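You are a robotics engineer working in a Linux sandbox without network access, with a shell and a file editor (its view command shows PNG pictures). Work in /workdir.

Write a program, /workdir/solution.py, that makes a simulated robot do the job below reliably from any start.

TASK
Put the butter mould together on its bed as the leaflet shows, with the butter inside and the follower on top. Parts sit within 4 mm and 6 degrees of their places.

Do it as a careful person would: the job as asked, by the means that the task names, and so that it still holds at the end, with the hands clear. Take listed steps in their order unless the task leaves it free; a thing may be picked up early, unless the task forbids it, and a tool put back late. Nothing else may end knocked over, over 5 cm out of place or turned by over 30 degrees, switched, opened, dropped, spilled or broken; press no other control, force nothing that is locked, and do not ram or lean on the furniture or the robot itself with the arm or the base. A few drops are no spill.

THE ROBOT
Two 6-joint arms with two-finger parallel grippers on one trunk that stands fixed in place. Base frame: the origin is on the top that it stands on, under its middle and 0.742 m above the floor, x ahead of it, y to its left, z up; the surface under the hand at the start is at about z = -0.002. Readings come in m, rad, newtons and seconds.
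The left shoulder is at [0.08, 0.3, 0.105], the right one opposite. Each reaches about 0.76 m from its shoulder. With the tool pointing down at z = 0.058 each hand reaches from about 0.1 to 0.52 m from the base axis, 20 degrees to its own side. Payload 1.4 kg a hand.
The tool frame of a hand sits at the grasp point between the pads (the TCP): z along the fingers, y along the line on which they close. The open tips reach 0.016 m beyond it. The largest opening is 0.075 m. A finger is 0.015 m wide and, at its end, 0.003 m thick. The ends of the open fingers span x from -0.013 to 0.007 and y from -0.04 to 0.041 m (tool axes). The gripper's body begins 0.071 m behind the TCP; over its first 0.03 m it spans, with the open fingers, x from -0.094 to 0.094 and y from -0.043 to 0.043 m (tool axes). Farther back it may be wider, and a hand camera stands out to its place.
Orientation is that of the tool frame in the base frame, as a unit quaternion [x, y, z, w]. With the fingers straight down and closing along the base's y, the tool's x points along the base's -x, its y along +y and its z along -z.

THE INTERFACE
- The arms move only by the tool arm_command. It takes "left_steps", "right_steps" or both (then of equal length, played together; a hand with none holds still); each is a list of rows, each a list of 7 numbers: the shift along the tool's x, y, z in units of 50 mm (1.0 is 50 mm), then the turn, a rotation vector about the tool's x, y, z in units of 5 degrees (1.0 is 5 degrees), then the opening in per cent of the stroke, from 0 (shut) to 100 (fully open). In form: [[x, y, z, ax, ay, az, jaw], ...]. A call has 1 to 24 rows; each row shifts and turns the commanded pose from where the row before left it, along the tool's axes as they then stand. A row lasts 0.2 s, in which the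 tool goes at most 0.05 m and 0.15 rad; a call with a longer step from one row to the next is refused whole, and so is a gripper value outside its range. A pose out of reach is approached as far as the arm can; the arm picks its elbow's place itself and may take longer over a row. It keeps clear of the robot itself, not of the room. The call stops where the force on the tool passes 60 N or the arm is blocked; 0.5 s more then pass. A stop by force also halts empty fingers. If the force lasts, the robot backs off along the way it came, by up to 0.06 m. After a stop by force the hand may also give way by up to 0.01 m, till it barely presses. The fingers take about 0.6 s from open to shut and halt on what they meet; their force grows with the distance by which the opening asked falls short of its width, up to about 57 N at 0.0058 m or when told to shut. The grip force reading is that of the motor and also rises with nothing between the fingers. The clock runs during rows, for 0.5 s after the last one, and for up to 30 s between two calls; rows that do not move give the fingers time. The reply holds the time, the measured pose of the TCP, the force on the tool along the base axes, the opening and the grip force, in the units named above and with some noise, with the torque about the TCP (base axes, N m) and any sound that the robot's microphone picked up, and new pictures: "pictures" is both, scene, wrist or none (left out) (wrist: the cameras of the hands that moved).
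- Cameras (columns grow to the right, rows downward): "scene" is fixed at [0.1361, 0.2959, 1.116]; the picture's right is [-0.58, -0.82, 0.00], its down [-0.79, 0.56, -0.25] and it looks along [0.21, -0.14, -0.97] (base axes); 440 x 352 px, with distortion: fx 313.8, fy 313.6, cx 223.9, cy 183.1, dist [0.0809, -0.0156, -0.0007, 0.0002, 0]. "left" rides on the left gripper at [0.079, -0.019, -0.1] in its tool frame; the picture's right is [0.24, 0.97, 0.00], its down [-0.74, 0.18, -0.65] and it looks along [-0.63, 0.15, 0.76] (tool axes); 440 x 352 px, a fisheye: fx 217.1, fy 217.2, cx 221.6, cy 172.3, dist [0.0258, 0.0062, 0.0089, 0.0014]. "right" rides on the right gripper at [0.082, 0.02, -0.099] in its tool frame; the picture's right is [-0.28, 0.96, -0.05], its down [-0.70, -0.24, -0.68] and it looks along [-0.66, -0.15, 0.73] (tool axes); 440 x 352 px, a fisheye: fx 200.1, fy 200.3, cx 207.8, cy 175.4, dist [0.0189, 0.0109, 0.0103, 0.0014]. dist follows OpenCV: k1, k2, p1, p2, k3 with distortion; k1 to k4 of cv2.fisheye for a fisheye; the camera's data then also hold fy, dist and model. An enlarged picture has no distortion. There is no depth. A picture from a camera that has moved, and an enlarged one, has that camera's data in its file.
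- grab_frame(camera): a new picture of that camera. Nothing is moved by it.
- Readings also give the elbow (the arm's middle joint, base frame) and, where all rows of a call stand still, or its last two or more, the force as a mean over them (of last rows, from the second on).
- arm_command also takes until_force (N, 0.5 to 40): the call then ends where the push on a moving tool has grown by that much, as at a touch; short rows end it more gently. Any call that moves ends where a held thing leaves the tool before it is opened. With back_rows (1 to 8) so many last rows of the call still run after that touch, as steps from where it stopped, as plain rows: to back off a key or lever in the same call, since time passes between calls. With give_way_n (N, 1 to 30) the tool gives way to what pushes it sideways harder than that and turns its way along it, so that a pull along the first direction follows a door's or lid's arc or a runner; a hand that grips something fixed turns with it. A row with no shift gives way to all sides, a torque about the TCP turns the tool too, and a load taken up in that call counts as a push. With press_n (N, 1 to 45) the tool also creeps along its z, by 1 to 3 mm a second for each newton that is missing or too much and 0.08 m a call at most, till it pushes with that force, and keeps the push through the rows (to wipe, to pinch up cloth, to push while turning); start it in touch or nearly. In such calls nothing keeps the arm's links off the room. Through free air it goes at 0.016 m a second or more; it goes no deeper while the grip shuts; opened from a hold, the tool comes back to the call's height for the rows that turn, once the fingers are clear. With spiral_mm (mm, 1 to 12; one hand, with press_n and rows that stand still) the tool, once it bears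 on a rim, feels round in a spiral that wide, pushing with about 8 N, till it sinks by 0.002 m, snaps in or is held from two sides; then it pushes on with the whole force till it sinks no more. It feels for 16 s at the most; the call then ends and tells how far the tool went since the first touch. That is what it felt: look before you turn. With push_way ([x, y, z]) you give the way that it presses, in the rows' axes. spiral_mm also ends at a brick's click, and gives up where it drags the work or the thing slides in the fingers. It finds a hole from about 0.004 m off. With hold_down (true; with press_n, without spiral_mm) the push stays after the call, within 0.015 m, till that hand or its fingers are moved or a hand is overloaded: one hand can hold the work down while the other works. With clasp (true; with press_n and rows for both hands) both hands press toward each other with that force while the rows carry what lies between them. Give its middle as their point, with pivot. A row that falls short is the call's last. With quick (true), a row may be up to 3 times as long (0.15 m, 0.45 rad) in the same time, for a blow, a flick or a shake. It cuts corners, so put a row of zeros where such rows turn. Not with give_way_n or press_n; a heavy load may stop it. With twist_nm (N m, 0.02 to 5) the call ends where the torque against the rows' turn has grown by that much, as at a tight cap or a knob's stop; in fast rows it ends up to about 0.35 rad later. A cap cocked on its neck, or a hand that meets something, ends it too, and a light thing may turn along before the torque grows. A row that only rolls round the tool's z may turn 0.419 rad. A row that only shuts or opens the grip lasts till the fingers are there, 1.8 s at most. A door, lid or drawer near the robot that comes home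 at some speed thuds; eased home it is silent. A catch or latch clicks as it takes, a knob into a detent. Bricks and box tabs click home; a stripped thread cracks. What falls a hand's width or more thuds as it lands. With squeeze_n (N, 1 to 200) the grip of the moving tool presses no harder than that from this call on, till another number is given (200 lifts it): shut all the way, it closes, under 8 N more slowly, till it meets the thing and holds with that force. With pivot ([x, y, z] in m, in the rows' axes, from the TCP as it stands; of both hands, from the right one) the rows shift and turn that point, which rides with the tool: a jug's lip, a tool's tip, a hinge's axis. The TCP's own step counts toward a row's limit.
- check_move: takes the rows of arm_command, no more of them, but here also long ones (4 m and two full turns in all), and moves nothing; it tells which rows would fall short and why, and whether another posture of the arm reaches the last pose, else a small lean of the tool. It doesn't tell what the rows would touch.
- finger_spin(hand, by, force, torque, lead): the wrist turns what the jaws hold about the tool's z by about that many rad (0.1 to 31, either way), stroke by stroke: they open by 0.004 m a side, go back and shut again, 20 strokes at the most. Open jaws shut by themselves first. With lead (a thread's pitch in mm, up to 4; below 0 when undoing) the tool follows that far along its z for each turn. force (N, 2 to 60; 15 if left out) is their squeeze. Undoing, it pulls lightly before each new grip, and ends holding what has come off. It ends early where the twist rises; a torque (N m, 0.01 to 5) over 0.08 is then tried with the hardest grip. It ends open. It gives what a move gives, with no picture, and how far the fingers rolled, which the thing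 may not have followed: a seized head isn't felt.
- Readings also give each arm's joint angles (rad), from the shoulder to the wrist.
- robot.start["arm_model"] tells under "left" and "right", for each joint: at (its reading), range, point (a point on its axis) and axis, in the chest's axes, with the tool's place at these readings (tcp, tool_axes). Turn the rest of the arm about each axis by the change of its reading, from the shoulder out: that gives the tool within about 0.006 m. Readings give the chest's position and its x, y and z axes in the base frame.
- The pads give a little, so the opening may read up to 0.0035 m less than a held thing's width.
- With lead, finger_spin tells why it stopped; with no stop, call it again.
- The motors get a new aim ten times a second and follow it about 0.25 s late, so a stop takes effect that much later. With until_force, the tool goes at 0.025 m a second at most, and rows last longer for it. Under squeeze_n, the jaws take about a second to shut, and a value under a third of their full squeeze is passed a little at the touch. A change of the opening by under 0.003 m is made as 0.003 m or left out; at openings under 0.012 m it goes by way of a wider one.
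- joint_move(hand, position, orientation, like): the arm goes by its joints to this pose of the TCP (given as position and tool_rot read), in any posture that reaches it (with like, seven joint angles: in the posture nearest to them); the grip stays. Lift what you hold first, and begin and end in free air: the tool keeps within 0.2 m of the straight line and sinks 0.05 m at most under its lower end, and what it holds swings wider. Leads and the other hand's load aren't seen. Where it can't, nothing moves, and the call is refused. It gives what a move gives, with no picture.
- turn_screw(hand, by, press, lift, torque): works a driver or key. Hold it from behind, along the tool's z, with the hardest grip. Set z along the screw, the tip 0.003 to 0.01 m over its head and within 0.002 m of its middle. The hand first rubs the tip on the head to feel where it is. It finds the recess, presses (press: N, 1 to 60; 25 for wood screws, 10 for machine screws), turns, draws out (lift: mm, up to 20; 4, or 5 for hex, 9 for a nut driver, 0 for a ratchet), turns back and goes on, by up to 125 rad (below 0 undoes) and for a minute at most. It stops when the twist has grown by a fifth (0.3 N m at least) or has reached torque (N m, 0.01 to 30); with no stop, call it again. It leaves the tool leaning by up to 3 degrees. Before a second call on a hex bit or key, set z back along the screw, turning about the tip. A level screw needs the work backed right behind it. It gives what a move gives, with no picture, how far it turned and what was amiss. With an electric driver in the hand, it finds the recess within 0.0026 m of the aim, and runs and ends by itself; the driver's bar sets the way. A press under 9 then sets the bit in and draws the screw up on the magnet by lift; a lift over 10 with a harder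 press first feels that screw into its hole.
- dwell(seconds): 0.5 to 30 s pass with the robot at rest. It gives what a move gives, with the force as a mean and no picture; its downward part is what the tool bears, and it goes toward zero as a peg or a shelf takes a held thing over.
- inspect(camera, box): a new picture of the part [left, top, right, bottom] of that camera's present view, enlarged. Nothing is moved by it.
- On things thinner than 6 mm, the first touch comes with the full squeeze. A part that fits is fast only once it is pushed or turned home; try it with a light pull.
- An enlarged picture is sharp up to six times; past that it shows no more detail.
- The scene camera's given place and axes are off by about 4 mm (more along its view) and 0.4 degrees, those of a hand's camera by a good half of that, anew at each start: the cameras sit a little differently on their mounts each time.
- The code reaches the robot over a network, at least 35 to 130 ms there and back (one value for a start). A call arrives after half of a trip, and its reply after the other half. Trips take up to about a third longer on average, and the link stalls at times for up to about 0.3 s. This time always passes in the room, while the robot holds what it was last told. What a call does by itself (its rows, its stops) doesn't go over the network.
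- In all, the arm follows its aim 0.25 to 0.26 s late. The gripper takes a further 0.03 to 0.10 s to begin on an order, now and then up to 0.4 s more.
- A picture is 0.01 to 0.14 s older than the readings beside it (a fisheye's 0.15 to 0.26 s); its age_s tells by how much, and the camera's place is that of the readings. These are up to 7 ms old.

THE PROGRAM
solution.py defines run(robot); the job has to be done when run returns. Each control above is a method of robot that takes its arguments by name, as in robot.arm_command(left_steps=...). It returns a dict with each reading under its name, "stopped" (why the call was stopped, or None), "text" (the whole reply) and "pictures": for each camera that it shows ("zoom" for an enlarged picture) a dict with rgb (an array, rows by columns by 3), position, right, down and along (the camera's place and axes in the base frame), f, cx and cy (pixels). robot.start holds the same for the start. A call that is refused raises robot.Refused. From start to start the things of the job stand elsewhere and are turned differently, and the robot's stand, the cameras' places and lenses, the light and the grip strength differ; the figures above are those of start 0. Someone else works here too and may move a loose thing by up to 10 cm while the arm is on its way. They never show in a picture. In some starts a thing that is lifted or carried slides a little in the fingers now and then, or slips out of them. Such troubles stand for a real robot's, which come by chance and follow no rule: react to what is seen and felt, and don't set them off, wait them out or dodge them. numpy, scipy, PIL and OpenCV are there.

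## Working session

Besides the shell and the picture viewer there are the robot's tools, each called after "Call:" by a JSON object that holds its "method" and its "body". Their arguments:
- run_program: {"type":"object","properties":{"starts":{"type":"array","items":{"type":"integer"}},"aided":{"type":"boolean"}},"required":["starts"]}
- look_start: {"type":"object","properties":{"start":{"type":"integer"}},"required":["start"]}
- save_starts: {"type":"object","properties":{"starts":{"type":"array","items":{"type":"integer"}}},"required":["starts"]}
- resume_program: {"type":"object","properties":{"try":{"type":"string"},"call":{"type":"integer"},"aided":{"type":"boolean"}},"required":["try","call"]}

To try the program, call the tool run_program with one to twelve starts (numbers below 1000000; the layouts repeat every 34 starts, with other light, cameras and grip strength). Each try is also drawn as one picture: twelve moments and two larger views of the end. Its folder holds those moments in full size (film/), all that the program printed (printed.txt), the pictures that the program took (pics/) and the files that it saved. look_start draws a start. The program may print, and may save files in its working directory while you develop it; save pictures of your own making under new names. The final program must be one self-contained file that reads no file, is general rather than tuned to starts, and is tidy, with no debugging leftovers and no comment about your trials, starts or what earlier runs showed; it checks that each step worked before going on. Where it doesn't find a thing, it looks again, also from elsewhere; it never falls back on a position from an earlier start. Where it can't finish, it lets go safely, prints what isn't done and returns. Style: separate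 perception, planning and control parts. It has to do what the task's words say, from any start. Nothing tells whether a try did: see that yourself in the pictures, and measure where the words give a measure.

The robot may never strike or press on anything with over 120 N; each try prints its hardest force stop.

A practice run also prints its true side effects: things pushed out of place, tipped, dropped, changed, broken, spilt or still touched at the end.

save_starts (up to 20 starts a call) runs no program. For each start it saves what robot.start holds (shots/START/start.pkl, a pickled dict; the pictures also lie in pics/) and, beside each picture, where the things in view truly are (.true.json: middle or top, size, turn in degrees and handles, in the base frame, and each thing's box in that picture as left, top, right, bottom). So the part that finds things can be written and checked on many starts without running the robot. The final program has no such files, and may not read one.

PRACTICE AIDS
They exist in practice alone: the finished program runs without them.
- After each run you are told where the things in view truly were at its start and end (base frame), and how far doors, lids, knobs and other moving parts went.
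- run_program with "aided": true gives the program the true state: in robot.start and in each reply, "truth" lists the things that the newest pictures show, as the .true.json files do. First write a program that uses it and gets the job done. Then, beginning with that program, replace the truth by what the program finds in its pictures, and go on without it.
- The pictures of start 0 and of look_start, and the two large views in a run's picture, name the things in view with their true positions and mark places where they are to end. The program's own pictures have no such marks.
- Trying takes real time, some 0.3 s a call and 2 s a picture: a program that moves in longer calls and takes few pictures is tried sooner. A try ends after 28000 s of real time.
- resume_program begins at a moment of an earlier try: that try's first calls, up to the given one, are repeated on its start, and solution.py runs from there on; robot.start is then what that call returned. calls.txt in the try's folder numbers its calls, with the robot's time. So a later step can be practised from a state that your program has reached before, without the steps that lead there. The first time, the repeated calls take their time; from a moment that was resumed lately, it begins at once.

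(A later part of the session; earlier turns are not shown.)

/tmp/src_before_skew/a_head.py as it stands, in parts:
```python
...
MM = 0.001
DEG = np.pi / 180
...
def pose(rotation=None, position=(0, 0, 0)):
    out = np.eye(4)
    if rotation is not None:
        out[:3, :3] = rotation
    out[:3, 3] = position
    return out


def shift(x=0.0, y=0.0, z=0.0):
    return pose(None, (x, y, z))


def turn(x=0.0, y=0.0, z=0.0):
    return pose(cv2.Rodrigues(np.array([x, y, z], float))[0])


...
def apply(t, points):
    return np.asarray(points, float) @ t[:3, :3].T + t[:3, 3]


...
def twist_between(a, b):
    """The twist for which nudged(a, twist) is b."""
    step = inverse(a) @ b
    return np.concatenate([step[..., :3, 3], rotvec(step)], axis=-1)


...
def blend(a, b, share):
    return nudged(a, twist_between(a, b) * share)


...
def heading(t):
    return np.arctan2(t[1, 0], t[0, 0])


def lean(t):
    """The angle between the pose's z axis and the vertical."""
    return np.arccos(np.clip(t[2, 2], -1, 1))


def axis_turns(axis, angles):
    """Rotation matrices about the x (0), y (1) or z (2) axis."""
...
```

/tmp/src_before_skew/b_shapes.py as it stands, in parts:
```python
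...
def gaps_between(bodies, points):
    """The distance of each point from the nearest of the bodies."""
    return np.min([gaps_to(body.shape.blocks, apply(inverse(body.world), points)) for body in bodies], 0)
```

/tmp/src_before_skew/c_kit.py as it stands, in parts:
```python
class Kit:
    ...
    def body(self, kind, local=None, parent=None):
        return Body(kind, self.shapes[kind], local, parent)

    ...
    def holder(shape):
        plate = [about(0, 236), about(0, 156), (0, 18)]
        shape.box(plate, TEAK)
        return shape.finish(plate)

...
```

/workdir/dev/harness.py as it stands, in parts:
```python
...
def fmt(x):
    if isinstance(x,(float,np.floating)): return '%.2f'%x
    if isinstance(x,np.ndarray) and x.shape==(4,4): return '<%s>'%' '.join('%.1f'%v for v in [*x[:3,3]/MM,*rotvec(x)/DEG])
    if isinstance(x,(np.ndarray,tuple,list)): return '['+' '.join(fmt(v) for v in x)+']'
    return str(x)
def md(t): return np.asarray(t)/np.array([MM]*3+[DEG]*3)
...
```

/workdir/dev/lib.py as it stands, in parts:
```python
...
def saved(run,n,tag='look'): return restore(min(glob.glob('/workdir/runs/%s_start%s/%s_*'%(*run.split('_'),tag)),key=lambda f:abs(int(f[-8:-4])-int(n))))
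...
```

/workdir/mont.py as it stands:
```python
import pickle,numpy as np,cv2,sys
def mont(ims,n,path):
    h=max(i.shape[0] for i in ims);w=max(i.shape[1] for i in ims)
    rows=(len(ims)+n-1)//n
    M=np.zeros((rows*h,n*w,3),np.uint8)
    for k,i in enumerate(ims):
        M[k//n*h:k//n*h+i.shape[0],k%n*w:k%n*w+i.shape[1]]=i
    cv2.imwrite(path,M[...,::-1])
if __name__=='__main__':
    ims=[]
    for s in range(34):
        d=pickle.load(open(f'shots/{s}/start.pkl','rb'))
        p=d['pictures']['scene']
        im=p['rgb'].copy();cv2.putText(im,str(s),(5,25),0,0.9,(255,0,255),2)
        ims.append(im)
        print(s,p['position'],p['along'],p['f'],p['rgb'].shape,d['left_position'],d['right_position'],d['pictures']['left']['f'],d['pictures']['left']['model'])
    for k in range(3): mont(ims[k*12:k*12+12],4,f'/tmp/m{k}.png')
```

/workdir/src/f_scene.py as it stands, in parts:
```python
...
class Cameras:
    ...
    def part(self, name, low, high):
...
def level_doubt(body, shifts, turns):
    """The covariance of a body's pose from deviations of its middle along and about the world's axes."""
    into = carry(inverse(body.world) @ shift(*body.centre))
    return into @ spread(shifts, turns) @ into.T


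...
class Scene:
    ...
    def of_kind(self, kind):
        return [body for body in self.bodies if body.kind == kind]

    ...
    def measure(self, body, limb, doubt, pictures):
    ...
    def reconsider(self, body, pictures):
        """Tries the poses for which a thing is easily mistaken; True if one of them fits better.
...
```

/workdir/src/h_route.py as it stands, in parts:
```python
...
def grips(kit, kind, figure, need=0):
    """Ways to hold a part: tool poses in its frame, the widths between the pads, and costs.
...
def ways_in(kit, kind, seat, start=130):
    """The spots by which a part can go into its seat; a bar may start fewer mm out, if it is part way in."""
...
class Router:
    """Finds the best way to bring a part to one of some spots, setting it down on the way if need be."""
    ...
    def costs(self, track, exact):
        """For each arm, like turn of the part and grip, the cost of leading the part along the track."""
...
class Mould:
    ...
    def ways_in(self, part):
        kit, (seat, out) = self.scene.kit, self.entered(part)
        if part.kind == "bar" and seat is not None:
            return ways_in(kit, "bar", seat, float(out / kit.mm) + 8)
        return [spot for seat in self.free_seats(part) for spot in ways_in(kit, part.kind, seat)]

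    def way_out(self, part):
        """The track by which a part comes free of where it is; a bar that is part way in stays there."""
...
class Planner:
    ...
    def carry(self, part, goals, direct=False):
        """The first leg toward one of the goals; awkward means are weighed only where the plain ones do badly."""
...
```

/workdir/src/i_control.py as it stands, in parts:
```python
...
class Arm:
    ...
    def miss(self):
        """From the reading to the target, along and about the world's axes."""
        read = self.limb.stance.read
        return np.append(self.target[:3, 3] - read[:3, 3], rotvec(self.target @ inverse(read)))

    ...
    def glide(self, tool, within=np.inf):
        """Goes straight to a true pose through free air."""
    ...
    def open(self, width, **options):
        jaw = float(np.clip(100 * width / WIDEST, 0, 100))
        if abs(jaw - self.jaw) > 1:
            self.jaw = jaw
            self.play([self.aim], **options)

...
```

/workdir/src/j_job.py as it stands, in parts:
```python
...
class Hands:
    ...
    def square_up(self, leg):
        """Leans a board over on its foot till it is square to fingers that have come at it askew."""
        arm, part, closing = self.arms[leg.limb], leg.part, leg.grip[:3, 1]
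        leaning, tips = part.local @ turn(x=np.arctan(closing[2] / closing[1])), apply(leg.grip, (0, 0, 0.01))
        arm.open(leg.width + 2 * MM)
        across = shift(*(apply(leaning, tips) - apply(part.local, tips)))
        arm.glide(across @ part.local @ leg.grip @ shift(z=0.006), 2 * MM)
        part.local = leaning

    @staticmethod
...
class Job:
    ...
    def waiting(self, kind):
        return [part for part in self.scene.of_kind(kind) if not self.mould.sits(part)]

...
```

```bash
cd /workdir && sed -n 150,268p runs/091_start715/calls.txt | awk '{printf "%s:%s:%s ", $1,$2,substr($4,1,3)}'; echo; cat dev/seq.py; ls runs/091_start715/pics | grep png | tail -70 | tr '\n' ' '
```

```text
150:172.6:arm 151:172.7:gra 152:176.9:arm 153:177.0:gra 154:177.1:ins 155:177.2:ins 156:177.2:ins 157:179.1:arm 158:179.9:arm 159:180.9:arm 160:181.7:arm 161:185.7:arm 162:189.7:arm 163:189.7:gra 164:189.8:ins 165:189.9:ins 166:190.0:ins 167:190.6:gra 168:190.6:ins 169:190.7:ins 170:190.8:ins 171:199.8:arm 172:200.6:arm 173:201.5:arm 174:202.3:arm 175:206.7:arm 176:208.5:arm 177:208.6:gra 178:208.7:ins 179:208.7:ins 180:208.8:ins 181:217.7:arm 182:218.5:arm 183:219.5:arm 184:220.3:arm 185:222.6:arm 186:224.2:arm 187:224.3:gra 188:224.4:ins 189:224.5:ins 190:224.5:ins 191:233.7:arm 192:234.5:arm 193:235.6:arm 194:236.3:arm 195:238.2:arm 196:239.9:arm 197:240.0:gra 198:240.1:ins 199:240.1:ins 200:240.2:ins 201:249.3:arm 202:250.0:arm 203:251.0:arm 204:251.8:arm 205:254.0:arm 206:255.8:arm 207:255.8:gra 208:255.9:ins 209:256.0:ins 210:256.1:ins 211:265.7:arm 212:266.5:arm 213:267.5:arm 214:268.2:arm 215:270.2:arm 216:271.8:arm 217:271.9:gra 218:272.0:ins 219:272.1:ins 220:272.1:ins 221:281.5:arm 222:282.3:arm 223:283.2:arm 224:284.0:arm 225:286.2:arm 226:287.9:arm 227:287.9:gra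 228:288.0:ins 229:288.1:ins 230:288.2:ins 231:297.5:arm 232:298.3:arm 233:299.3:arm 234:300.1:arm 235:302.7:arm 236:304.4:arm 237:304.5:gra 238:304.6:ins 239:304.6:ins 240:304.7:ins 241:313.2:arm 242:314.0:arm 243:314.9:arm 244:315.7:arm 245:318.8:arm 246:320.4:arm 247:320.5:gra 248:320.6:ins 249:320.6:ins 250:320.7:ins 251:330.0:arm 252:330.7:arm 253:331.7:arm 254:332.5:arm 255:334.7:arm 256:336.4:arm 257:336.4:gra 258:336.5:ins 259:336.6:ins 260:336.7:ins 261:338.8:arm 262:339.6:arm 263:340.6:arm 264:341.3:arm 265:345.9:arm 266:351.2:arm 267:352.8:arm 268:354.3:arm 
# seq.py RUN from to [pattern] [cols] : montage of the program's own pictures
import sys,glob,cv2,re,numpy as np
sys.path.insert(0,'/workdir');from mont import mont
d='/workdir/runs/%s_start%s/'%tuple(sys.argv[1].split('_'));a,b=map(int,sys.argv[2:4]);pat=(sys.argv[4:] or ['left|right'])[0]
T={int(l.split()[0]):l.split()[1] for l in open(d+'calls.txt') if l.split()[0].isdigit()}
fs=sorted((int(f.split('/')[-1].split('_')[0]),f) for f in glob.glob(d+'pics/*.png') if re.search(pat,f.split('/')[-1]));ims=[]
cols=int((sys.argv[5:] or [5])[0]);w=1500//cols
for n,f in fs:
    if a<=n<=b:
        im=cv2.resize(cv2.imread(f)[...,::-1],(w,w*4//5),interpolation=cv2.INTER_AREA).copy();cv2.putText(im,'%s %s'%(f.split('/')[-1][:-4],T.get(n)),(4,16),0,.55,(255,0,255),2);ims.append(im)
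print(len(ims));mont(ims[:30],cols,(sys.argv[6:] or ['/tmp/a.png'])[0])
086_zoom.png 087_zoom.png 117_right.png 118_zoom.png 119_zoom.png 121_zoom.png 124_right.png 125_zoom.png 126_zoom.png 127_zoom.png 131_right.png 133_left.png 134_zoom.png 135_zoom.png 140_left.png 141_zoom.png 142_zoom.png 164_left.png 165_zoom.png 166_zoom.png 167_zoom.png 170_right.png 172_left.png 173_zoom.png 174_zoom.png 175_zoom.png 183_left.png 184_zoom.png 185_zoom.png 186_zoom.png 187_right.png 188_zoom.png 189_zoom.png 190_zoom.png 198_left.png 199_zoom.png 200_zoom.png 201_zoom.png 209_left.png 210_zoom.png 211_zoom.png 212_zoom.png 220_left.png 221_zoom.png 222_zoom.png 223_zoom.png 231_left.png 232_zoom.png 233_zoom.png 234_zoom.png 242_left.png 243_zoom.png 244_zoom.png 245_zoom.png 253_left.png 254_zoom.png 255_zoom.png 256_zoom.png 264_left.png 265_zoom.png 266_zoom.png 267_zoom.png 275_left.png 276_zoom.png 277_zoom.png 278_zoom.png 286_left.png 287_zoom.png 288_zoom.png 289_zoom.png 
```

```bash
cd /workdir && ls runs/092_start715/*.pkl | head -8; sed -n '/^114 /,/^175 /p' runs/092_start715/log.txt | cut -c1-200 | head -70; cat dev/lib.py; python dev/seq.py 091_715 160 215 'left|zoom' 6
```

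```text
runs/092_start715/ck_0043.pkl
runs/092_start715/ck_0114.pkl
runs/092_start715/ck_0158.pkl
runs/092_start715/ck_0228.pkl
runs/092_start715/ck_0277.pkl
runs/092_start715/ck_0339.pkl
runs/092_start715/ck_0418.pkl
runs/092_start715/ck_0482.pkl
114 264 aim [0.63 [0.14 1.44 0.20 -0.10 -0.01 -0.02]]
114 265 marks bed:0.56/2307 bar:0.64/200 pin:0.52/84 blo:0.72/201 hol:0.74/169 end:0.42/107 end:0.38/41
114 265 look side  4 0.59 902 0.76 0.92 all 0.58 body [0.57 0.28 0.20 0.04 -0.00 0.05] hand [0.06 1.21 0.33 -0.13 0.03 0.00]
114 266 face [907.13 654.47]
114 266 released side [[[0.56 0.26 0.20] 0.06]]
114 267 route side 9.26 314 2 [[0 169 13] [0 5 1]]
114 268 route side 9.26 322 2 [[0 169 13] [0 5 1]]
114 268 LEG side left 9.26 <-2.4 -7.3 70.6 3.5 165.5 39.7> <621.9 119.3 0.7 -0.0 -0.1 -109.1> <290.0 410.0 -5.1 0.0 0.0 0.0>
114 268 lookout right 2079 0.23 [0.61 0.66 1.16 1.40 -1.03 0.77]
114 269 travel right [0.61 0.66 1.16 1.40 -1.03 0.77]
115 277 swept right 19 [1.75 3.25 -1.94 -0.67 -0.10 -1.04]
117 280 aim [0.66 [-4.63 -0.02 0.09 -0.01 0.17 0.28]]
117 281 travel left [-0.31 0.75 0.92 1.00 0.18 1.59]
118 285 swept left 11 [0.05 -0.45 -3.92 -0.08 -0.23 -0.28]
121 287 aim [0.60 [0.70 0.37 0.29 -0.45 -0.05 -0.31]]
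121 288 marks hol:0.72/150 end:0.69/105 end:0.61/52 bed:0.48/69 bar:0.71/27 blo:0.64/11 pin:0.70/9
121 288 look side  3 0.58 710 0.95 0.86 all 0.61 body [-0.20 0.19 -0.02 0.19 0.11 -0.08] hand [0.67 0.57 0.70 -0.12 0.05 -0.26]
121 288 face [283.36 178.25]
123 292 steer [1.36 -1.67 3.63 -0.04 -0.46 -0.00] [1.36 -1.67 3.63 -0.04 -0.46 -0.00]
124 293 steer [-1.04 1.63 -1.27 0.13 -0.05 -0.00] [0.99 -1.10 3.18 0.00 -0.48 -0.00]
125 294 steer [-1.84 -0.37 -1.47 0.11 0.19 -0.05] [-0.26 -1.35 2.17 0.08 -0.35 -0.04]
126 295 steer [0.96 0.93 0.03 0.05 0.03 0.03] [0.07 -1.02 2.18 0.09 -0.34 -0.02]
126 295 glide [0.96 0.93 0.03 0.05 0.03 0.03] [0.07 -1.02 2.18 0.09 -0.34 -0.02] [0.00 1.10 -0.40]
129 297 aim [0.60 [1.05 0.38 -0.45 -0.05 0.08 0.04]]
129 297 marks hol:0.75/108 end:0.67/129 end:0.55/78 bed:0.54/55 bar:0.60/81 pin:0.44/23
129 297 look side  3 0.59 693 0.94 0.81 all 0.60 body [0.07 -0.10 -0.09 0.00 -0.03 0.05] hand [0.94 0.14 -0.15 0.00 0.05 0.00]
129 298 face [461.90 302.21]
130 300 steer [-1.12 2.47 -2.41 -0.20 0.55 -0.09] [-1.05 1.45 -0.23 -0.11 0.22 -0.12]
131 301 steer [1.28 -0.93 1.69 0.04 -0.50 0.10] [-0.61 1.12 0.37 -0.10 0.04 -0.08]
132 302 steer [-0.02 0.77 -1.81 0.16 -0.00 0.07] [-0.61 1.39 -0.27 -0.04 0.04 -0.06]
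133 303 steer [0.68 0.37 2.09 0.17 -0.29 0.09] [-0.38 1.52 0.47 0.02 -0.06 -0.03]
134 304 steer [1.48 0.67 1.19 -0.29 -0.19 -0.02] [0.47 1.91 1.15 -0.15 -0.17 -0.04]
134 304 glide [1.48 0.67 1.19 -0.29 -0.19 -0.02] [0.47 1.91 1.15 -0.15 -0.17 -0.04] [-1.90 -0.10 -0.10]
135 305 steer [-0.50 0.10 0.40 0.09 0.06 0.01] [-0.18 0.04 0.14 0.03 0.02 0.00]
137 309 steer [-11.80 3.03 -8.49 0.88 2.83 -0.09] [-6.00 3.07 -8.00 0.92 1.50 -0.09]
138 311 steer [-10.80 4.03 -7.59 0.78 3.15 0.26] [-6.00 6.00 -8.00 1.50 1.50 0.17]
139 313 steer [-11.40 2.03 -7.99 0.41 2.88 0.14] [-6.00 6.00 -8.00 1.50 1.50 0.31]
140 315 steer [-10.90 2.73 -7.89 0.57 2.85 0.17] [-6.00 6.00 -8.00 1.50 1.50 0.48]
141 317 steer [-11.20 2.33 -7.59 0.53 3.12 0.22] [-6.00 6.00 -8.00 1.50 1.50 0.70]
141 317 glide [-11.20 2.33 -7.59 0.53 3.12 0.22] [-6.00 6.00 -8.00 1.50 1.50 0.70] [3.20 -1.60 2.60]
141 317 TROUBLE the left hand is held up
142 320 steer [-0.60 0.70 -1.20 0.20 0.16 0.05] [-0.26 0.30 -0.52 0.09 0.07 0.02]
143 321 shut 25.00 0.20
144 324 steer [0.32 -0.09 1.69 -0.08 -0.24 -0.18] [-0.10 0.26 0.31 0.05 -0.05 -0.06]
144 324 glide [0.32 -0.09 1.69 -0.08 -0.24 -0.18] [-0.10 0.26 0.31 0.05 -0.05 -0.06] [-0.10 0.00 -1.00]
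145 325 steer [-1.90 -1.60 1.80 -0.19 0.21 0.16] [-1.67 -1.40 1.58 -0.16 0.19 0.14]
146 326 shut 74.60 0.10
146 326 lookout left 434 0.55 [0.25 0.68 1.05 1.45 1.01 -1.47]
146 327 travel left [0.25 0.68 1.05 1.45 1.01 -1.47]
148 334 swept left 30 [1.42 0.15 2.08 0.28 -0.56 0.51]
149 336 lookout right 4871 0.66 [0.50 0.62 0.90 0.84 -0.08 0.64]
149 336 travel right [0.50 0.62 0.90 0.84 -0.08 0.64]
150 340 swept right 12 [1.49 0.63 -0.27 -0.09 0.18 -0.03]
154 344 aim [0.59 [-0.35 -1.02 1.15 -0.22 0.05 -0.02]]
154 344 marks hol:0.63/346 end:0.71/107 end:0.77/185 bed:0.53/160 bar:0.66/90 pin:0.65/16 sid:0.53/125
154 344 look side  4 0.23 1265 0.51 0.91 all 0.41 body [0.24 -1.72 1.92 -1.16 -0.23 -0.26] hand [0.79 -0.81 0.85 -0.15 -0.07 0.14]
158 348 aim [0.38 [-0.90 2.37 2.78 -0.12 -0.13 -0.21]]
158 349 marks hol:0.71/302
158 349 look side  4 0.54 1246 0.90 0.90 all 0.57 body [0.09 1.21 2.32 15.16 -0.00 -0.05] hand [-2.38 0.89 4.13 -0.15 0.03 0.11]
158 349 face [650.33 437.60]
158 350 route side 6.06 314 2 [[0 126 109] [0 8 1]]
158 350 LEG side left 6.06 <2.4 -2.8 74.9 -169.4 -1.3 14.8> <623.1 119.0 2.9 10.4 -14.6 -108.4> <170.0 -40.0 -5.1 0.0 0.0 120.0>
158 350 lookout right 4656 0.17 [1.49 -0.32 1.12 1.27 -0.05 1.39]
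158 351 travel right [1.49 -0.32 1.12 1.27 -0.05 1.39]
159 358 swept right 17 [-4.47 1.50 3.43 0.16 0.16 0.54]
160 360 aim [0.64 [1.25 1.21 0.02 -0.06 0.21 0.35]]
160 360 travel left [-0.30 0.71 0.96 1.02 -0.16 -1.54]
161 364 swept left 11 [-0.32 -3.40 -6.40 0.75 0.28 0.14]
164 367 aim [0.69 [-0.36 -0.64 0.30 0.16 0.05 -0.08]]
164 367 marks hol:0.83/350 end:0.61/215 end:0.39/45 bed:0.57/222 pin:0.47/30 sid:0.46/13 but:0.00/0
import sys,glob,pickle,json,time,os
sys.path.insert(0,'/workdir')
for f in sorted(glob.glob('/workdir/src/*.py'))+['/workdir/dev/harness.py']: exec(compile(open(f).read(),f,'exec'))
from mont import mont
VERB+=os.environ.get('V','').split()
def draw(pic,bodies,others=(),k=2,gain=1.3,text=None):
    o=Outline(pic,bodies,others,2.0)
    im=cv2.resize(np.clip(pic.rgb*gain,0,255).astype(np.uint8),None,fx=k,fy=k,interpolation=cv2.INTER_CUBIC)
    cols=[(0,255,0),(0,255,255),(255,0,255),(255,255,255),(80,140,255),(255,0,0)]
    for p,i in zip(o.pixels,o.owner):
        x,y=np.rint((p+0.5)*k-0.5).astype(int); im[y,x]=cols[i%6]
        if k>1: im[y,x+1]=cols[i%6]
    if text: cv2.putText(im,text,(4,16),0,0.5,(255,255,0),1)
    return im
def saved(run,n,tag='look'): return restore(min(glob.glob('/workdir/runs/%s_start%s/%s_*'%(*run.split('_'),tag)),key=lambda f:abs(int(f[-8:-4])-int(n))))
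def crop(p,b,others,k=3,size=420,text=None):
    im=np.pad(draw(p,[b],others,k),((size,size),(size,size),(0,0)));u=np.clip(np.int32(p.project(b.centre)*k),0,p.size*k)+size//2;im=im[u[1]:u[1]+size,u[0]:u[0]+size].copy()
    if text: cv2.putText(im,text,(4,16),0,0.5,(255,255,0),1)
    return im
23
```

View /tmp/a.png

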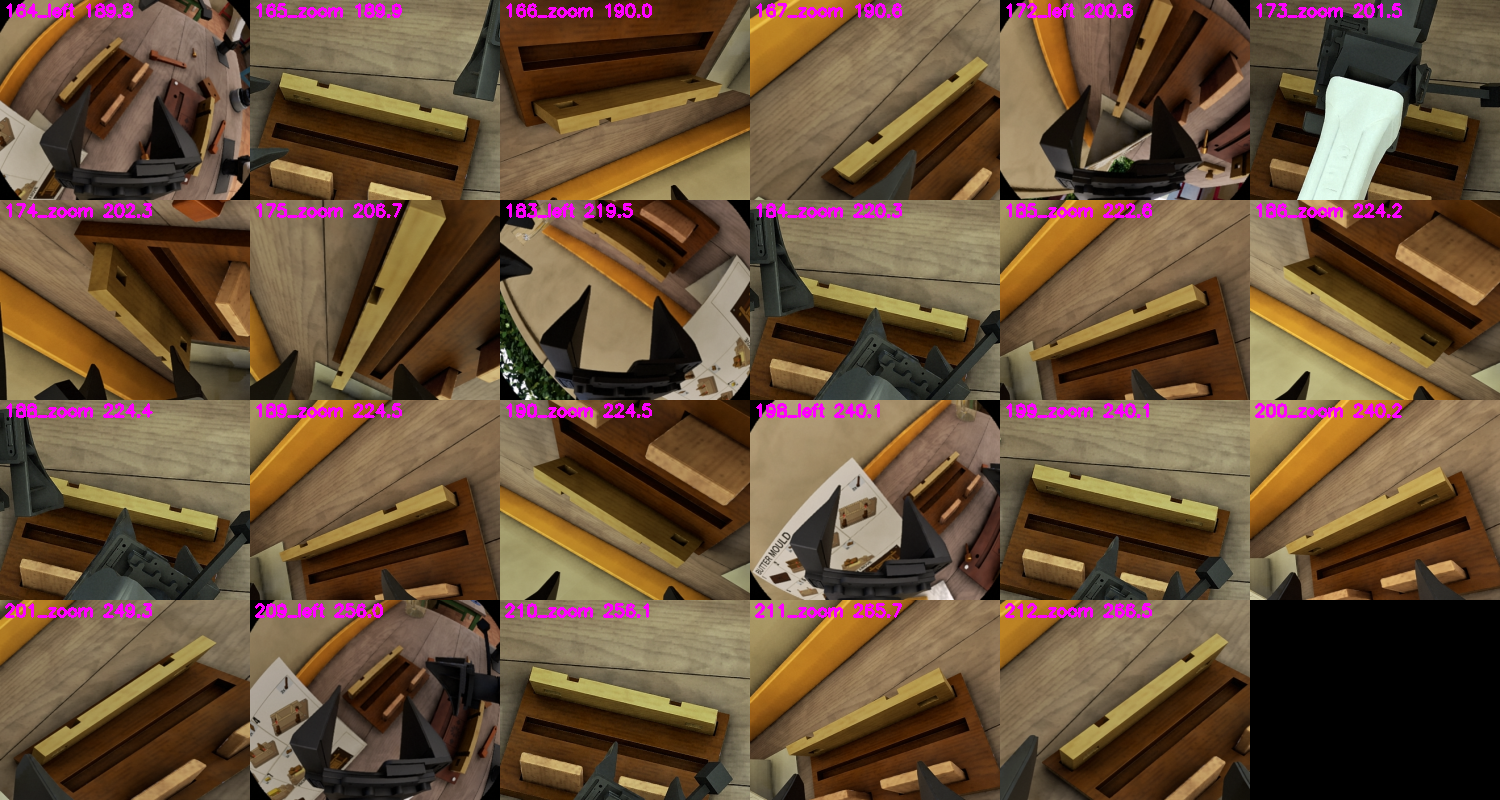

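```bash
cd /workdir && cat > /tmp/lean.py <<'E'
exec(open('/workdir/dev/lib.py').read())
job=saved('092_715',158,'ck');S=job.scene
j0=saved('092_715',114,'ck');p0=j0.waiting('side')[0].local
p=job.waiting('side')[0];print(fmt(p.local),fmt(p0),md(twist_between(p0,p.local)))
print([fmt(l.kin.offsets/DEG) for l in job.hands.arms],[fmt(l.kin.offsets/DEG) for l in j0.hands.arms])
p1=p.local.copy()
for sh in map(float,sys.argv[1:]):
    p.local=blend(p0,p1,sh);t=time.time()
    leg=job.planner.carry(p,job.mould.ways_in(p))
    R=Router(S,p,grips(S.kit,'side',S.cameras.limbs['left'].figure,1));src=job.mould.way_out(p)
    print(sh,leg and (leg.limb.hand,fmt(leg.cost),fmt(leg.grip)),np.isfinite(R.costs(src,False)).sum((1,2)),np.isfinite(R.costs(src,True)).sum((1,2)),'%.0f'%(time.time()-t),flush=True)
E
(python /tmp/lean.py 0 0.3 0.6 & python /tmp/lean.py 0.8 1 -0.3; wait); sed -n '/^class Room/,$p' src/g_room.py | sed -n 1,75p
```

```text
<623.1 119.0 2.9 10.4 -14.6 -108.4> <621.9 119.3 0.7 -0.0 -0.1 -109.1> [-0.04  1.29  2.2  15.35  0.08 -0.09]
['[0.03 0.18 -0.06 -0.28 0.14 -2.13]', '[-0.21 0.16 0.77 -4.89 -2.10 5.05]'] ['[0.01 0.22 0.02 -0.33 0.15 -2.09]', '[-0.35 0.27 0.02 -4.16 -2.16 4.77]']
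0.0 ('left', '9.89', '<3.7 -7.1 70.1 -151.0 -6.4 26.6>') [8 1] [8 0] 1
<623.1 119.0 2.9 10.4 -14.6 -108.4> <621.9 119.3 0.7 -0.0 -0.1 -109.1> [-0.04  1.29  2.2  15.35  0.08 -0.09]
['[0.03 0.18 -0.06 -0.28 0.14 -2.13]', '[-0.21 0.16 0.77 -4.89 -2.10 5.05]'] ['[0.01 0.22 0.02 -0.33 0.15 -2.09]', '[-0.35 0.27 0.02 -4.16 -2.16 4.77]']
0.8 ('right', '6.68', '<65.8 0.0 54.0 155.9 0.0 -90.0>') [32  2] [32  1] 1
0.3 ('right', '7.18', '<65.8 0.0 54.0 155.9 0.0 -90.0>') [15  2] [15  1] 1
1.0 ('left', '6.06', '<2.4 -2.8 74.9 -169.4 -1.3 14.8>') [44  3] [44  2] 1
-0.3 None [0 1] [0 0] 0
0.6 ('right', '6.80', '<65.8 0.0 54.0 155.9 0.0 -90.0>') [30  2] [30  1] 1
class Room:
    """What one arm has to keep off: table, things, the robot itself, and what lies beyond the work."""

    HEED = 0.04
    BERTHS = dict(robot=0.003, leaflet=-0.015)

    def __init__(self, scene, limb, part=None, neighbour=None):
        self.limb, self.level = limb, scene.level
        self.bodies = [body for body in scene.bodies + scene.cameras.stand if body is not part]
        self.neighbour = neighbour
        self.shunned = scene.cameras.stand[:3] + scene.of_kind("leaflet")
        work = np.concatenate([apply(body.world, body.shape.corners) for body in scene.bodies if body.kind != "leaflet"]
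                              + [[other.kin.foot + (x, 0, 0) for x in (-0.05, 0.08)]
                                 for other in scene.cameras.limbs.values()])
        self.fence = ConvexHull(work[:, :2]).equations
        self.back = scene.bed.local[:3, 1], (work @ scene.bed.local[:3, 1]).max()
        swings = [np.arctan2(*(body.centre - limb.kin.foot)[1::-1]) for body in [scene.bed] + scene.marks()]
        self.swings = max(min(*swings, 0) - 0.3, -1.7), min(max(*swings, 0) + 0.3, 1.7)
        read = np.array([(swings[0], 0.3, 1.7, 1.0, 0, 0), (swings[0], 0.95, 0.65, 1.1, 0, 0)])    # folded, stretched
        true = limb.kin.solve(np.array([nudged(tool, limb.calibration.error(tool, limb.load)[0])
                                        for tool in limb.kin.forward(read)]))
        self.offsets, self.slacks, self.local_offsets = read - true, self.slack(true), {}

    @staticmethod
    def slack(q):
        """How strongly the joint angles answer to a shift of the wrist."""
        return 1 / np.maximum(q[..., 2:3] - Kinematics.FORE_BEND, 0.15)

    def balls(self, q, opening, cargo=None):
        """Centres and radii of the balls that cover arm, hand and the points of a cargo, for many postures."""
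        hand = self.limb.figure.hand_balls(opening)
        if cargo is not None:
            hand = np.vstack([hand, np.pad(cargo, ((0, 0), (0, 1)))])
        tools = self.limb.kin.forward(q)
        centres, radii = self.limb.figure.arm_balls(q)
        carried = hand[:, :3] @ tools[:, :3, :3].transpose(0, 2, 1) + tools[:, None, :3, 3]
        return np.float32(np.concatenate([centres, carried], 1)), np.float32(np.append(radii, hand[:, 3]))

    def outside(self, points):
        return (points[..., :2] @ self.fence[:, :2].T + self.fence[:, 2]).max(-1)

    def clearance(self, q, opening, cargo=None):
        """For each posture the narrowest gap, and a cost for nearing stand or leaflet, or for leaving the work."""
        centres, radii = self.balls(q, opening, cargo)
        big = np.flatnonzero(radii > 0.013)
        hand = np.append(big[big >= 10], np.arange(10, len(radii), 6))
        own = (norm(centres[:, hand, None] - centres[:, None, :6]) - radii[hand, None] - radii[:6]).min((1, 2))
        heights = centres[..., 2] - radii - self.level
        gaps = np.minimum(np.minimum(heights, 1.8 * heights) + 0.004, self.HEED)
        distances = gaps_between(self.shunned, centres[:, hand].reshape(-1, 3)).reshape(len(q), -1)
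        cramped = shortfall(distances - radii[hand], 0.03).max(1)
        for body in self.bodies:
            blocks = body.shape.blocks
            bounds = apply(body.world, list(itertools.product(*zip(blocks[..., 0].min(0), blocks[..., 1].max(0)))))
            berth, near = self.BERTHS.get(body.kind, 0), np.arange(len(radii)) > 0
            for axis in range(3):
                reach = np.ptp(bounds[:, axis]) / 2 + radii + berth + gaps
                near = near & (np.abs(centres[..., axis] - bounds[:, axis].mean()) < reach)
            found = gaps_to(blocks, np.float32(apply(inverse(body.world), centres[near])))
            gaps[near] = np.minimum(gaps[near], found - np.broadcast_to(radii, near.shape)[near] - berth)
        gap, near = np.minimum(gaps.min(1), own + 0.01), cramped > 0
        if near.any():      # the robot itself refuses postures that by their readings come close to its stand
            read, sizes = self.balls(q[near] + [self.offset(posture) for posture in q[near]], opening)
            apart = gaps_between(self.shunned[:3], read.reshape(-1, 3)).reshape(len(read), -1) - sizes
            gap[near] = np.minimum(gap[near], apart[:, 10:].min(1) - 0.012)
        if self.neighbour:
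            mine = np.append(np.arange(1, 10), hand)
            apart = cdist(centres[:, mine].reshape(-1, 3), self.neighbour[0]) - self.neighbour[1]
            gap = np.minimum(gap, (apart.min(1).reshape(len(q), -1) - radii[mine]).min(1) - 0.015)
        return gap, self.trespass(centres[:, big], radii[big]) + 3 * cramped

    def trespass(self, centres, radii):
        """For each set of balls, a cost for going low outside the work or far behind it, where things may stand."""
        out = np.minimum(self.outside(centres) + radii - 0.08, 0.27 + radii - centres[..., 2])
        out = np.maximum(out, 2 * (centres @ self.back[0] + radii - self.back[1] - 0.11))
```

```bash
cd /workdir && grep -n "def \|^class " src/f_scene.py; sed -n '/    def locate/,/    def register/p' src/f_scene.py | head -150; grep -n "offsets" src/f_scene.py
```

```text
3:class Stance(Frame):
6:    def __init__(self, limb, read, opening):
18:    def expect(self):
25:class Limb:
28:    def __init__(self, hand, start):
35:    def reading(self, reply):
38:    def update(self, reply):
47:    def tool(self):
51:    def posture(self):
55:    def cargo(self):
59:    def take(self, part):
63:    def still_holds(self):
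66:    def let_go(self):
71:    def reading_for(self, tool):
79:class Cameras:
82:    def __init__(self, robot, limbs):
88:    def frame(self, name):
91:    def solids(self, name):
95:    def lens(self, name):
100:    def whole(self, name):
103:    def part(self, name, low, high):
113:    def close_up(self, name, points):
118:    def close_ups(self, points):
128:    def mosaic(self, name, points, zoom=3):
150:    def measure_mount(self, name):
163:def level_doubt(body, shifts, turns):
169:def area(centre, radius, level):
176:class Scene:
183:    def __init__(self, cameras):
192:    def of_kind(self, kind):
195:    def top_view(self, picture, centre=WORK_MIDDLE, radius=WORK_RADIUS):
198:    def is_bare(self, points):
202:    def sight_bed(self, picture):
215:    def find_bed(self, pictures):
224:        def placed(values):
227:        def scaled(picture, seen, scale):
230:        def misfit(values):
251:    def aim(self, picture, marks, guess=None):
269:    def register(self, picture, guess=None):
281:    def marks(self):
285:    def trust(fit, mover):
291:    def find_holder(self, pictures):
303:    def find_leaflet(self, pictures):
320:        def scores(guesses):
338:    def evidence(self, picture, group, doubt):
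345:    def weigh(self, group, guesses, pictures):
380:    def seek(self, kind, clues):
402:    def lose(self, body):
409:    def blind_spots(self):
418:    def note(self, picture, bare):
427:    def missing(self):
432:    def survey(self, pictures):
454:    def muster(self, place, pictures):
466:    def balance(self, picture):
475:    def locate(self, body, limb, doubt, site=None):
492:    def measure(self, body, limb, doubt, pictures):
530:    def buried(self, body):
536:    def follow(self, mark, pictures):
551:    def reconsider(self, body, pictures):
576:    def face(self, side, pictures):
    def locate(self, body, limb, doubt, site=None):
        """Measures a thing, lying or held, against the hand and a site; False if it is not about there."""
        if body.kind == "butter":
            body.shape = (self.kit.pinched_butter if body.parent and abs(body.local[1, 1]) > 0.7
                          else self.kit.shapes["butter"])
        points = body.shape.corners + np.sign(body.shape.corners - body.shape.centre) * 6 * MM
        points = np.concatenate([apply(where, points) for where in (body.world, site) if where is not None])
        pictures = [self.balance(self.cameras.whole(limb.hand))] + self.cameras.close_ups(points)
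        debug_save("look", (self, body, limb, doubt, pictures), self.kit)
        found = self.measure(body, limb, doubt, pictures)
        if self.reconsider(body, pictures):
            found = self.measure(body, limb, level_doubt(body, 2, 2), pictures)
        joined = any(gaps_between([body], end.centre[None])[0] < 0.04 for end in self.of_kind("end"))
        if found and body.kind == "side" and site is None and not joined:
            self.face(body, pictures)
        return found

    def measure(self, body, limb, doubt, pictures):
        stance, wide, held = limb.stance, pictures[0], body is limb.held
        marks = sorted([mark for mark in self.marks() if mark is not body],
                       key=lambda mark: norm(mark.centre - body.centre) - mark.shape.radius)
        marks = [mark for mark in marks if wide.shows(wide.project(apply(mark.world, mark.shape.corners))).any()][:7]
        sighted, prior = self.aim(wide, marks + [body] * (not held))
        free = {picture.mover: picture.mover.doubt + spread(0.3, 0.02) for picture in pictures}
        free.update({mark: mark.doubt for mark in marks if mark is not self.bed})
        free.update({stance: prior, body: doubt})
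        fit = Fit(pictures, [body] + marks, self.bodies, free)
        stance.local = sighted
        Fit(pictures, [body], self.bodies, {body: doubt}).search(800).search()
        fit.resume().refine((3.0, 2.0, 1.0))
        strays = [mark for mark in marks
                  if mark is not self.bed and fit.support(mark)[0] < 0.24 and fit.support(mark)[1] > 50]
        debug("marks", *["%s:%.2f/%d" % (m.kind[:3], *fit.support(m)) for m in marks])
        if strays:
            fit.bodies = [other for other in fit.bodies if other not in strays]
            fit.refine((3.0, 1.0))
        support, count = fit.support(body)
        colour, share, tints = colour_match(wide, body, [other for other in self.bodies if other is not body])
        debug("look", body.kind, "held" * held, len(pictures), support, count, colour, share, "all", fit.support()[0], "body", md(twist_between(fit.first[fit.frames.index(body)], body.local)), "hand", md(twist_between(fit.first[fit.frames.index(stance)], stance.local)))
        if count < 25 or support + 0.5 * share * min(colour - 0.2, 0) < 0.23 or not held and self.buried(body) > 0.5:
            fit.undo()
            return False
        if support > 0.33 and share > 0.6:
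            body.shape.hue.learn(tints)
        for frame, first in zip(fit.frames, fit.first):
            if frame is stance or frame is body.parent:
                self.trust(fit, frame)
            elif frame is body or frame in fit.bodies and fit.support(frame)[1] > 80:
                frame.doubt, frame.misses = fit.covariance(frame) + level_doubt(frame, 0.4, 0.2), 0
            else:
                frame.local = first
        for mark in strays:
            self.follow(mark, pictures)
        return True

    def buried(self, body):
        """The share of a thing that seems to lie inside the table or other things."""
        points = apply(body.world, dots(body.shape, 0.006))
        inside = gaps_between([mark for mark in self.marks() if mark is not body], points) < -3 * MM
        return np.mean(inside | (points[:, 2] < self.level - 6 * MM))

    def follow(self, mark, pictures):
        """Finds a thing again that has shifted a little, or else counts it as missed."""
        if self.reconsider(mark, pictures):
            return True
        doubt = level_doubt(mark, (8, 8, 1), (1, 1, 6)) + spread(0, (10 * (mark.kind in ("side", "end")), 0, 0))
        fit = Fit(pictures, [mark], self.bodies, {mark: doubt}).search(800).search().refine()
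        support, count = fit.support()
        debug("follow", mark.kind, support, count, md(twist_between(fit.first[0], mark.local)))
        if support > 0.38 and count > 80:
            mark.doubt, mark.misses = level_doubt(mark, 2, 1), 0
        else:
            fit.undo()
            mark.misses += 1
        return mark.misses == 0

    def reconsider(self, body, pictures):
        """Tries the poses for which a thing is easily mistaken; True if one of them fits better.

        A bar that slides along its mortises looks much the same, and so does a pin that swings about its head.
        """
        first, fits = body.local, []
        if body.kind == "bar" and not body.parent and body.centre[2] > self.bed.local[2, 3] + 0.02:
            rivals, spreads = [first @ shift(x * MM) for x in range(-40, 41, 5) if x], (1.5, 0.7)
        elif body.kind == "pin" and not body.parent and lean(first) > 30 * DEG:
            flat, spreads = self.kit.rests("pin")[0][:3, :3], (4, (4, 4, 12))
            rivals = [pose(swing @ flat, first[:3, 3]) for swing in axis_turns(2, np.arange(0, 360, 30) * DEG)]
        else:
            return False
        for where in [first] + rivals:
            body.local = where
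            fit = Fit(pictures, [body], self.bodies, {body: level_doubt(body, *spreads)})
            support, count = fit.search().refine().support()
            fits.append((support * (count > 80), body.local) if fits
                        else (max(support + 0.05 * (body.kind == "bar"), 0.35), first))
            if fits[0][0] > 0.5:
                break
        body.local = max(fits, key=lambda option: option[0])[1]
        debug("reconsider", body.kind, [fit[0] for fit in fits], body.local is not first)
        return body.local is not first

    def face(self, side, pictures):
        """Gathers evidence of which way round a long side is; only its housings and mortises tell.

        Those that were found in the holder stand upright; one that has fallen may also be upside down.
        """
        first, options, fits, votes = side.local, [], [], self.facings.get(side, np.array([20.0, 0, 0, 0]))
        for flip in self.kit.flips("side")[:len(votes)]:
            side.local = first @ flip
            support, count = Fit(pictures, [side], self.bodies, {side: level_doubt(side, 1, 0.5)}).refine().support()
            options.append(side.local if options else first)
            fits.append((support, count))
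        supports, counts = np.transpose(fits)
        votes = 0.7 * votes + (supports - 0.2) * counts * (supports.max() > 0.35)
        debug("face", votes)
        side.local, self.facings[side] = options[votes.argmax()], votes[np.arange(len(votes)) ^ votes.argmax()]
```

```bash
cd /workdir && mkdir -p bak091 && cp src/*.py bak091/ && python - <<'E'
import re
f='src/f_scene.py';s=open(f).read()
s=s.replace('''        A bar that slides along its mortises looks much the same, and so does a pin that swings about its head.
        """
        first, fits = body.local, []
''','''        A bar that slides along its mortises looks much the same, and so do a pin that swings about its head
        and a board that leans in the holder.
        """
        first, fits, edge = body.local, [], dict(pin=0, bar=0.05).get(body.kind, 0.12)
''')
s=s.replace('''            rivals = [pose(swing @ flat, first[:3, 3]) for swing in axis_turns(2, np.arange(0, 360, 30) * DEG)]
        else:
''','''            rivals = [pose(swing @ flat, first[:3, 3]) for swing in axis_turns(2, np.arange(0, 360, 30) * DEG)]
        elif self.stands_in_holder(body):
            upright, spreads = shift(*first[:3, 3]) @ turn(z=heading(first)), (2, 2)
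            rivals = [upright @ turn(x=degrees * DEG) for degrees in (-15, -8, 0, 8, 15)]
        else:
''')
s=s.replace('''            fits.append((support * (count > 80), body.local) if fits
                        else (max(support + 0.05 * (body.kind == "bar"), 0.35), first))
''','''            fits.append((support * (count > 80), body.local) if fits else (max(support + edge, 0.35), first))
''')
s=s.replace('''    def face(self, side, pictures):
''','''    def stands_in_holder(self, body):
        return bool(body.kind in ("side", "end") and self.holder and not body.parent and lean(body.local) < 25 * DEG
                    and gaps_between([self.holder], body.local[None, :3, 3])[0] < 12 * MM)

    def face(self, side, pictures):
''')
open(f,'w').write(s)
f='src/j_job.py';s=open(f).read()
s=s.replace('''        across = shift(*(apply(leaning, tips) - apply(part.local, tips)))
        arm.glide(across @ part.local @ leg.grip @ shift(z=0.006), 2 * MM)
        part.local = leaning
''','''        across = apply(leaning, tips) - apply(part.local, tips)
        try:
            arm.glide(shift(*across) @ part.local @ leg.grip @ shift(z=0.006), 2 * MM)
        except Trouble:     # its slot has stopped it part way
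            part.local = blend(leaning, part.local, np.clip(arm.miss()[:3] @ across / (across @ across), 0.3, 1))
            raise
        part.local = leaning
''')
open(f,'w').write(s)
E
diff bak091/f_scene.py src/f_scene.py | grep -c '^>' ; diff bak091/j_job.py src/j_job.py | grep -c '^>'; grep -n "holder" src/c_kit.py src/f_scene.py | head -30; ls -d runs/*/ | while read d; do n=$(ls $d | grep -c '^look_'); [ $n -gt 0 ] && echo -n "$d:$n "; done
cat > /tmp/rec.py <<'E'
exec(open('/workdir/dev/lib.py').read())
VERB+=['look','reconsider']
for n in (121,154,158,164):
    S,b,limb,doubt,pics=saved('092_715',n);t=time.time()
    print(n,fmt(b.local),S.stands_in_holder(b),gaps_between([S.holder], b.local[None, :3, 3])/MM,[(p.kind,S.stands_in_holder(p)) for p in S.of_kind('side')+S.of_kind('end')])
    f=S.measure(b,limb,doubt,pics);t1=time.time()
    if S.reconsider(b,pics): f=S.measure(b,limb,level_doubt(b,2,2),pics)
    print('  ->',f,fmt(b.local),lean(b.local)/DEG,'%.1f %.1f'%(t1-t,time.time()-t1))
E
python /tmp/rec.py
```

```text
11
6
src/c_kit.py:4:    """The mould's parts at one scale, and where they belong on the bed and in the holder.
src/c_kit.py:15:        spacings = dict(bed=2, holder=3, side=1.5, end=1.5, bar=1, pin=0.7, butter=2, follower=1.5, block=2)
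src/c_kit.py:39:    def holder(shape):
src/c_kit.py:92:    def in_holder(self):
src/f_scene.py:185:        self.kit, self.bed, self.holder, self.bodies = Kit(1.0), None, None, []
src/f_scene.py:291:    def find_holder(self, pictures):
src/f_scene.py:292:        holder = self.kit.body("holder")
src/f_scene.py:293:        boards = [self.kit.body(kind, where, holder) for kind, where in self.kit.in_holder()]
src/f_scene.py:296:                   for view in views for guess in view.guesses([holder] + boards, self.bodies, 8)]
src/f_scene.py:297:        if self.weigh([holder] + boards, [guess[1:] for guess in guesses if guess[0] > 0.3], pictures):
src/f_scene.py:298:            self.holder = holder
src/f_scene.py:351:        tilt = dict(holder=1, pin=8).get(body.kind, 4)
src/f_scene.py:429:        wanted = ("bed", "holder", "leaflet") + ("side", "side", "end", "end") * bool(self.holder) + self.LOOSE
src/f_scene.py:437:        if not self.holder:
src/f_scene.py:438:            self.find_holder(placed)
src/f_scene.py:463:                    and support < 0.14 and mark is not self.holder):
src/f_scene.py:555:        and a board that leans in the holder.
src/f_scene.py:563:        elif self.stands_in_holder(body):
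src/f_scene.py:579:    def stands_in_holder(self, body):
src/f_scene.py:580:        return bool(body.kind in ("side", "end") and self.holder and not body.parent and lean(body.local) < 25 * DEG
src/f_scene.py:581:                    and gaps_between([self.holder], body.local[None, :3, 3])[0] < 12 * MM)
src/f_scene.py:586:        Those that were found in the holder stand upright; one that has fallen may also be upside down.
runs/025_start343/:104 runs/025_start345/:121 runs/025_start347/:112 runs/026_start354/:120 runs/026_start357/:117 runs/027_start349/:65 runs/027_start351/:54 runs/027_start352/:66 runs/027_start353/:55 runs/027_start355/:55 runs/027_start356/:53 runs/027_start358/:61 runs/027_start359/:54 runs/028_start360/:73 runs/028_start361/:73 runs/028_start362/:70 runs/028_start365/:83 runs/028_start366/:63 runs/028_start367/:79 runs/028_start368/:72 runs/028_start369/:78 runs/028_start371/:72 runs/030_start341/:74 runs/030_start343/:74 runs/030_start352/:78 runs/030_start353/:81 runs/030_start356/:73 runs/030_start358/:78 runs/030_start364/:81 runs/030_start365/:80 runs/030_start366/:68 runs/031_start343/:2 runs/031_start351/:2 runs/031_start365/:2 runs/031_start371/:2 runs/032_start343/:2 runs/032_start351/:2 runs/032_start365/:2 runs/033_start343/:2 runs/033_start351/:2 runs/033_start365/:2 runs/034_start343/:2 runs/034_start351/:2 runs/034_start365/:2 runs/035_start343/:2 runs/035_start351/:2 runs/035_start365/:2 runs/036_start343/:2 runs/036_start351/:2 runs/036_start365/:2 runs/037_start343/:2 runs/037_start351/:2 runs/037_start365/:2 runs/039_start343/:2 runs/039_start351/:2 runs/039_start365/:2 runs/040_start351/:2 runs/042_start343/:2 runs/042_start351/:1 runs/042_start365/:2 runs/043_start343/:2 runs/043_start356/:2 runs/043_start365/:2 runs/043_start371/:2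 runs/044_start343/:2 runs/044_start365/:2 runs/044_start371/:2 runs/045_start343/:2 runs/045_start365/:2 runs/045_start371/:2 runs/046_start342/:79 runs/046_start343/:78 runs/046_start344/:76 runs/046_start345/:68 runs/046_start346/:83 runs/046_start347/:70 runs/046_start348/:77 runs/046_start365/:84 runs/046_start366/:71 runs/050_start366/:23 runs/052_start345/:72 runs/052_start353/:91 runs/052_start366/:64 runs/052_start377/:80 runs/052_start379/:78 runs/052_start388/:83 runs/052_start391/:83 runs/052_start398/:70 runs/052_start404/:78 runs/054_start377/:2 runs/054_start379/:2 runs/054_start391/:2 runs/055_start379/:2 runs/055_start391/:2 runs/056_start377/:2 runs/056_start379/:2 runs/056_start391/:2 runs/057_start379/:2 runs/057_start391/:2 runs/058_start345/:75 runs/058_start377/:70 runs/058_start379/:80 runs/059_start345/:75 runs/059_start366/:34 runs/059_start379/:79 runs/060_start362/:2 runs/060_start366/:2 runs/060_start367/:2 runs/061_start362/:11 runs/061_start366/:55 runs/061_start367/:37 runs/063_start366/:2 runs/063_start367/:2 runs/063_start377/:2 runs/065_start410/:7 runs/065_start417/:12 runs/065_start430/:17 runs/065_start434/:7 runs/065_start435/:7 runs/065_start438/:15 runs/065_start444/:9 runs/065_start464/:14 runs/065_start472/:13 runs/066_start479/:65 runs/066_start481/:75 runs/066_start485/:77 runs/066_start489/:90 runs/066_start490/:71 runs/066_start498/:69 runs/066_start500/:71 runs/066_start502/:69 runs/066_start506/:77 runs/067_start510/:70 runs/067_start511/:73 runs/067_start521/:63 runs/067_start525/:74 runs/067_start529/:67 runs/067_start530/:67 runs/067_start531/:69 runs/067_start537/:77 runs/067_start538/:70 runs/068_start546/:76 runs/068_start548/:71 runs/068_start550/:75 runs/068_start551/:74 runs/068_start552/:70 runs/068_start553/:84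 runs/068_start556/:78 runs/068_start560/:66 runs/068_start562/:78 runs/077_start366/:2 runs/077_start367/:2 runs/077_start634/:2 runs/078_start366/:2 runs/078_start367/:2 runs/079_start366/:2 runs/079_start367/:2 runs/080_start634/:98 runs/080_start638/:96 runs/082_start638/:14 runs/084_start670/:9 runs/085_start668/:105 runs/085_start676/:122 runs/087_start670/:37 runs/089_start704/:7 runs/089_start711/:7 runs/092_start713/:119 runs/092_start715/:107 121 <621.9 119.3 0.7 -0.0 -0.1 -109.1> True [-5.58] [('side', False), ('side', True), ('end', True), ('end', True)]
look side  3 0.58 710 0.93 0.86 all 0.61 body [-0.20 0.19 -0.02 0.19 0.11 -0.08] hand [0.67 0.57 0.70 -0.12 0.05 -0.26]
reconsider side [0.70] False
  -> True <622.1 119.5 0.6 0.2 -0.2 -109.2> 0.22250571046399203 0.7 0.1
154 <622.0 119.4 0.5 0.2 -0.2 -109.1> True [-5.72] [('side', False), ('side', True), ('end', True), ('end', True)]
look side  4 0.23 1265 0.52 0.91 all 0.41 body [0.24 -1.72 1.92 -1.16 -0.23 -0.26] hand [0.79 -0.81 0.85 -0.15 -0.07 0.14]
reconsider side [0.35 0.10 0.11 0.22 0.41 0.42] True
look side  4 0.53 1227 0.94 0.93 all 0.60 body [1.38 0.87 3.46 0.59 -0.90 -0.45] hand [0.73 -0.57 0.81 -0.11 -0.02 0.17]
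  -> True <623.3 119.0 2.9 10.4 -14.7 -108.5> 15.395703206356563 1.0 2.2
158 <622.0 119.4 0.5 0.2 -0.2 -109.1> True [-5.72] [('side', False), ('side', True), ('end', True), ('end', True)]
look side  4 0.54 1246 0.87 0.90 all 0.57 body [0.09 1.21 2.32 15.16 -0.00 -0.05] hand [-2.38 0.89 4.13 -0.15 0.03 0.11]
reconsider side [0.58] False
  -> True <623.1 119.0 2.9 10.4 -14.6 -108.4> 15.3765557873701 0.5 0.2
164 <623.1 119.0 2.9 10.4 -14.6 -108.4> True [-7.89] [('side', False), ('side', True), ('end', True), ('end', True)]
look side  3 0.72 595 0.81 0.97 all 0.69 body [-0.14 0.12 -0.04 -0.13 0.03 -0.04] hand [-0.45 -1.09 0.20 0.12 0.13 -0.05]
reconsider side [0.83] False
  -> True <623.3 119.1 2.9 10.4 -14.5 -108.5> 15.250537777239495 0.8 0.1
```

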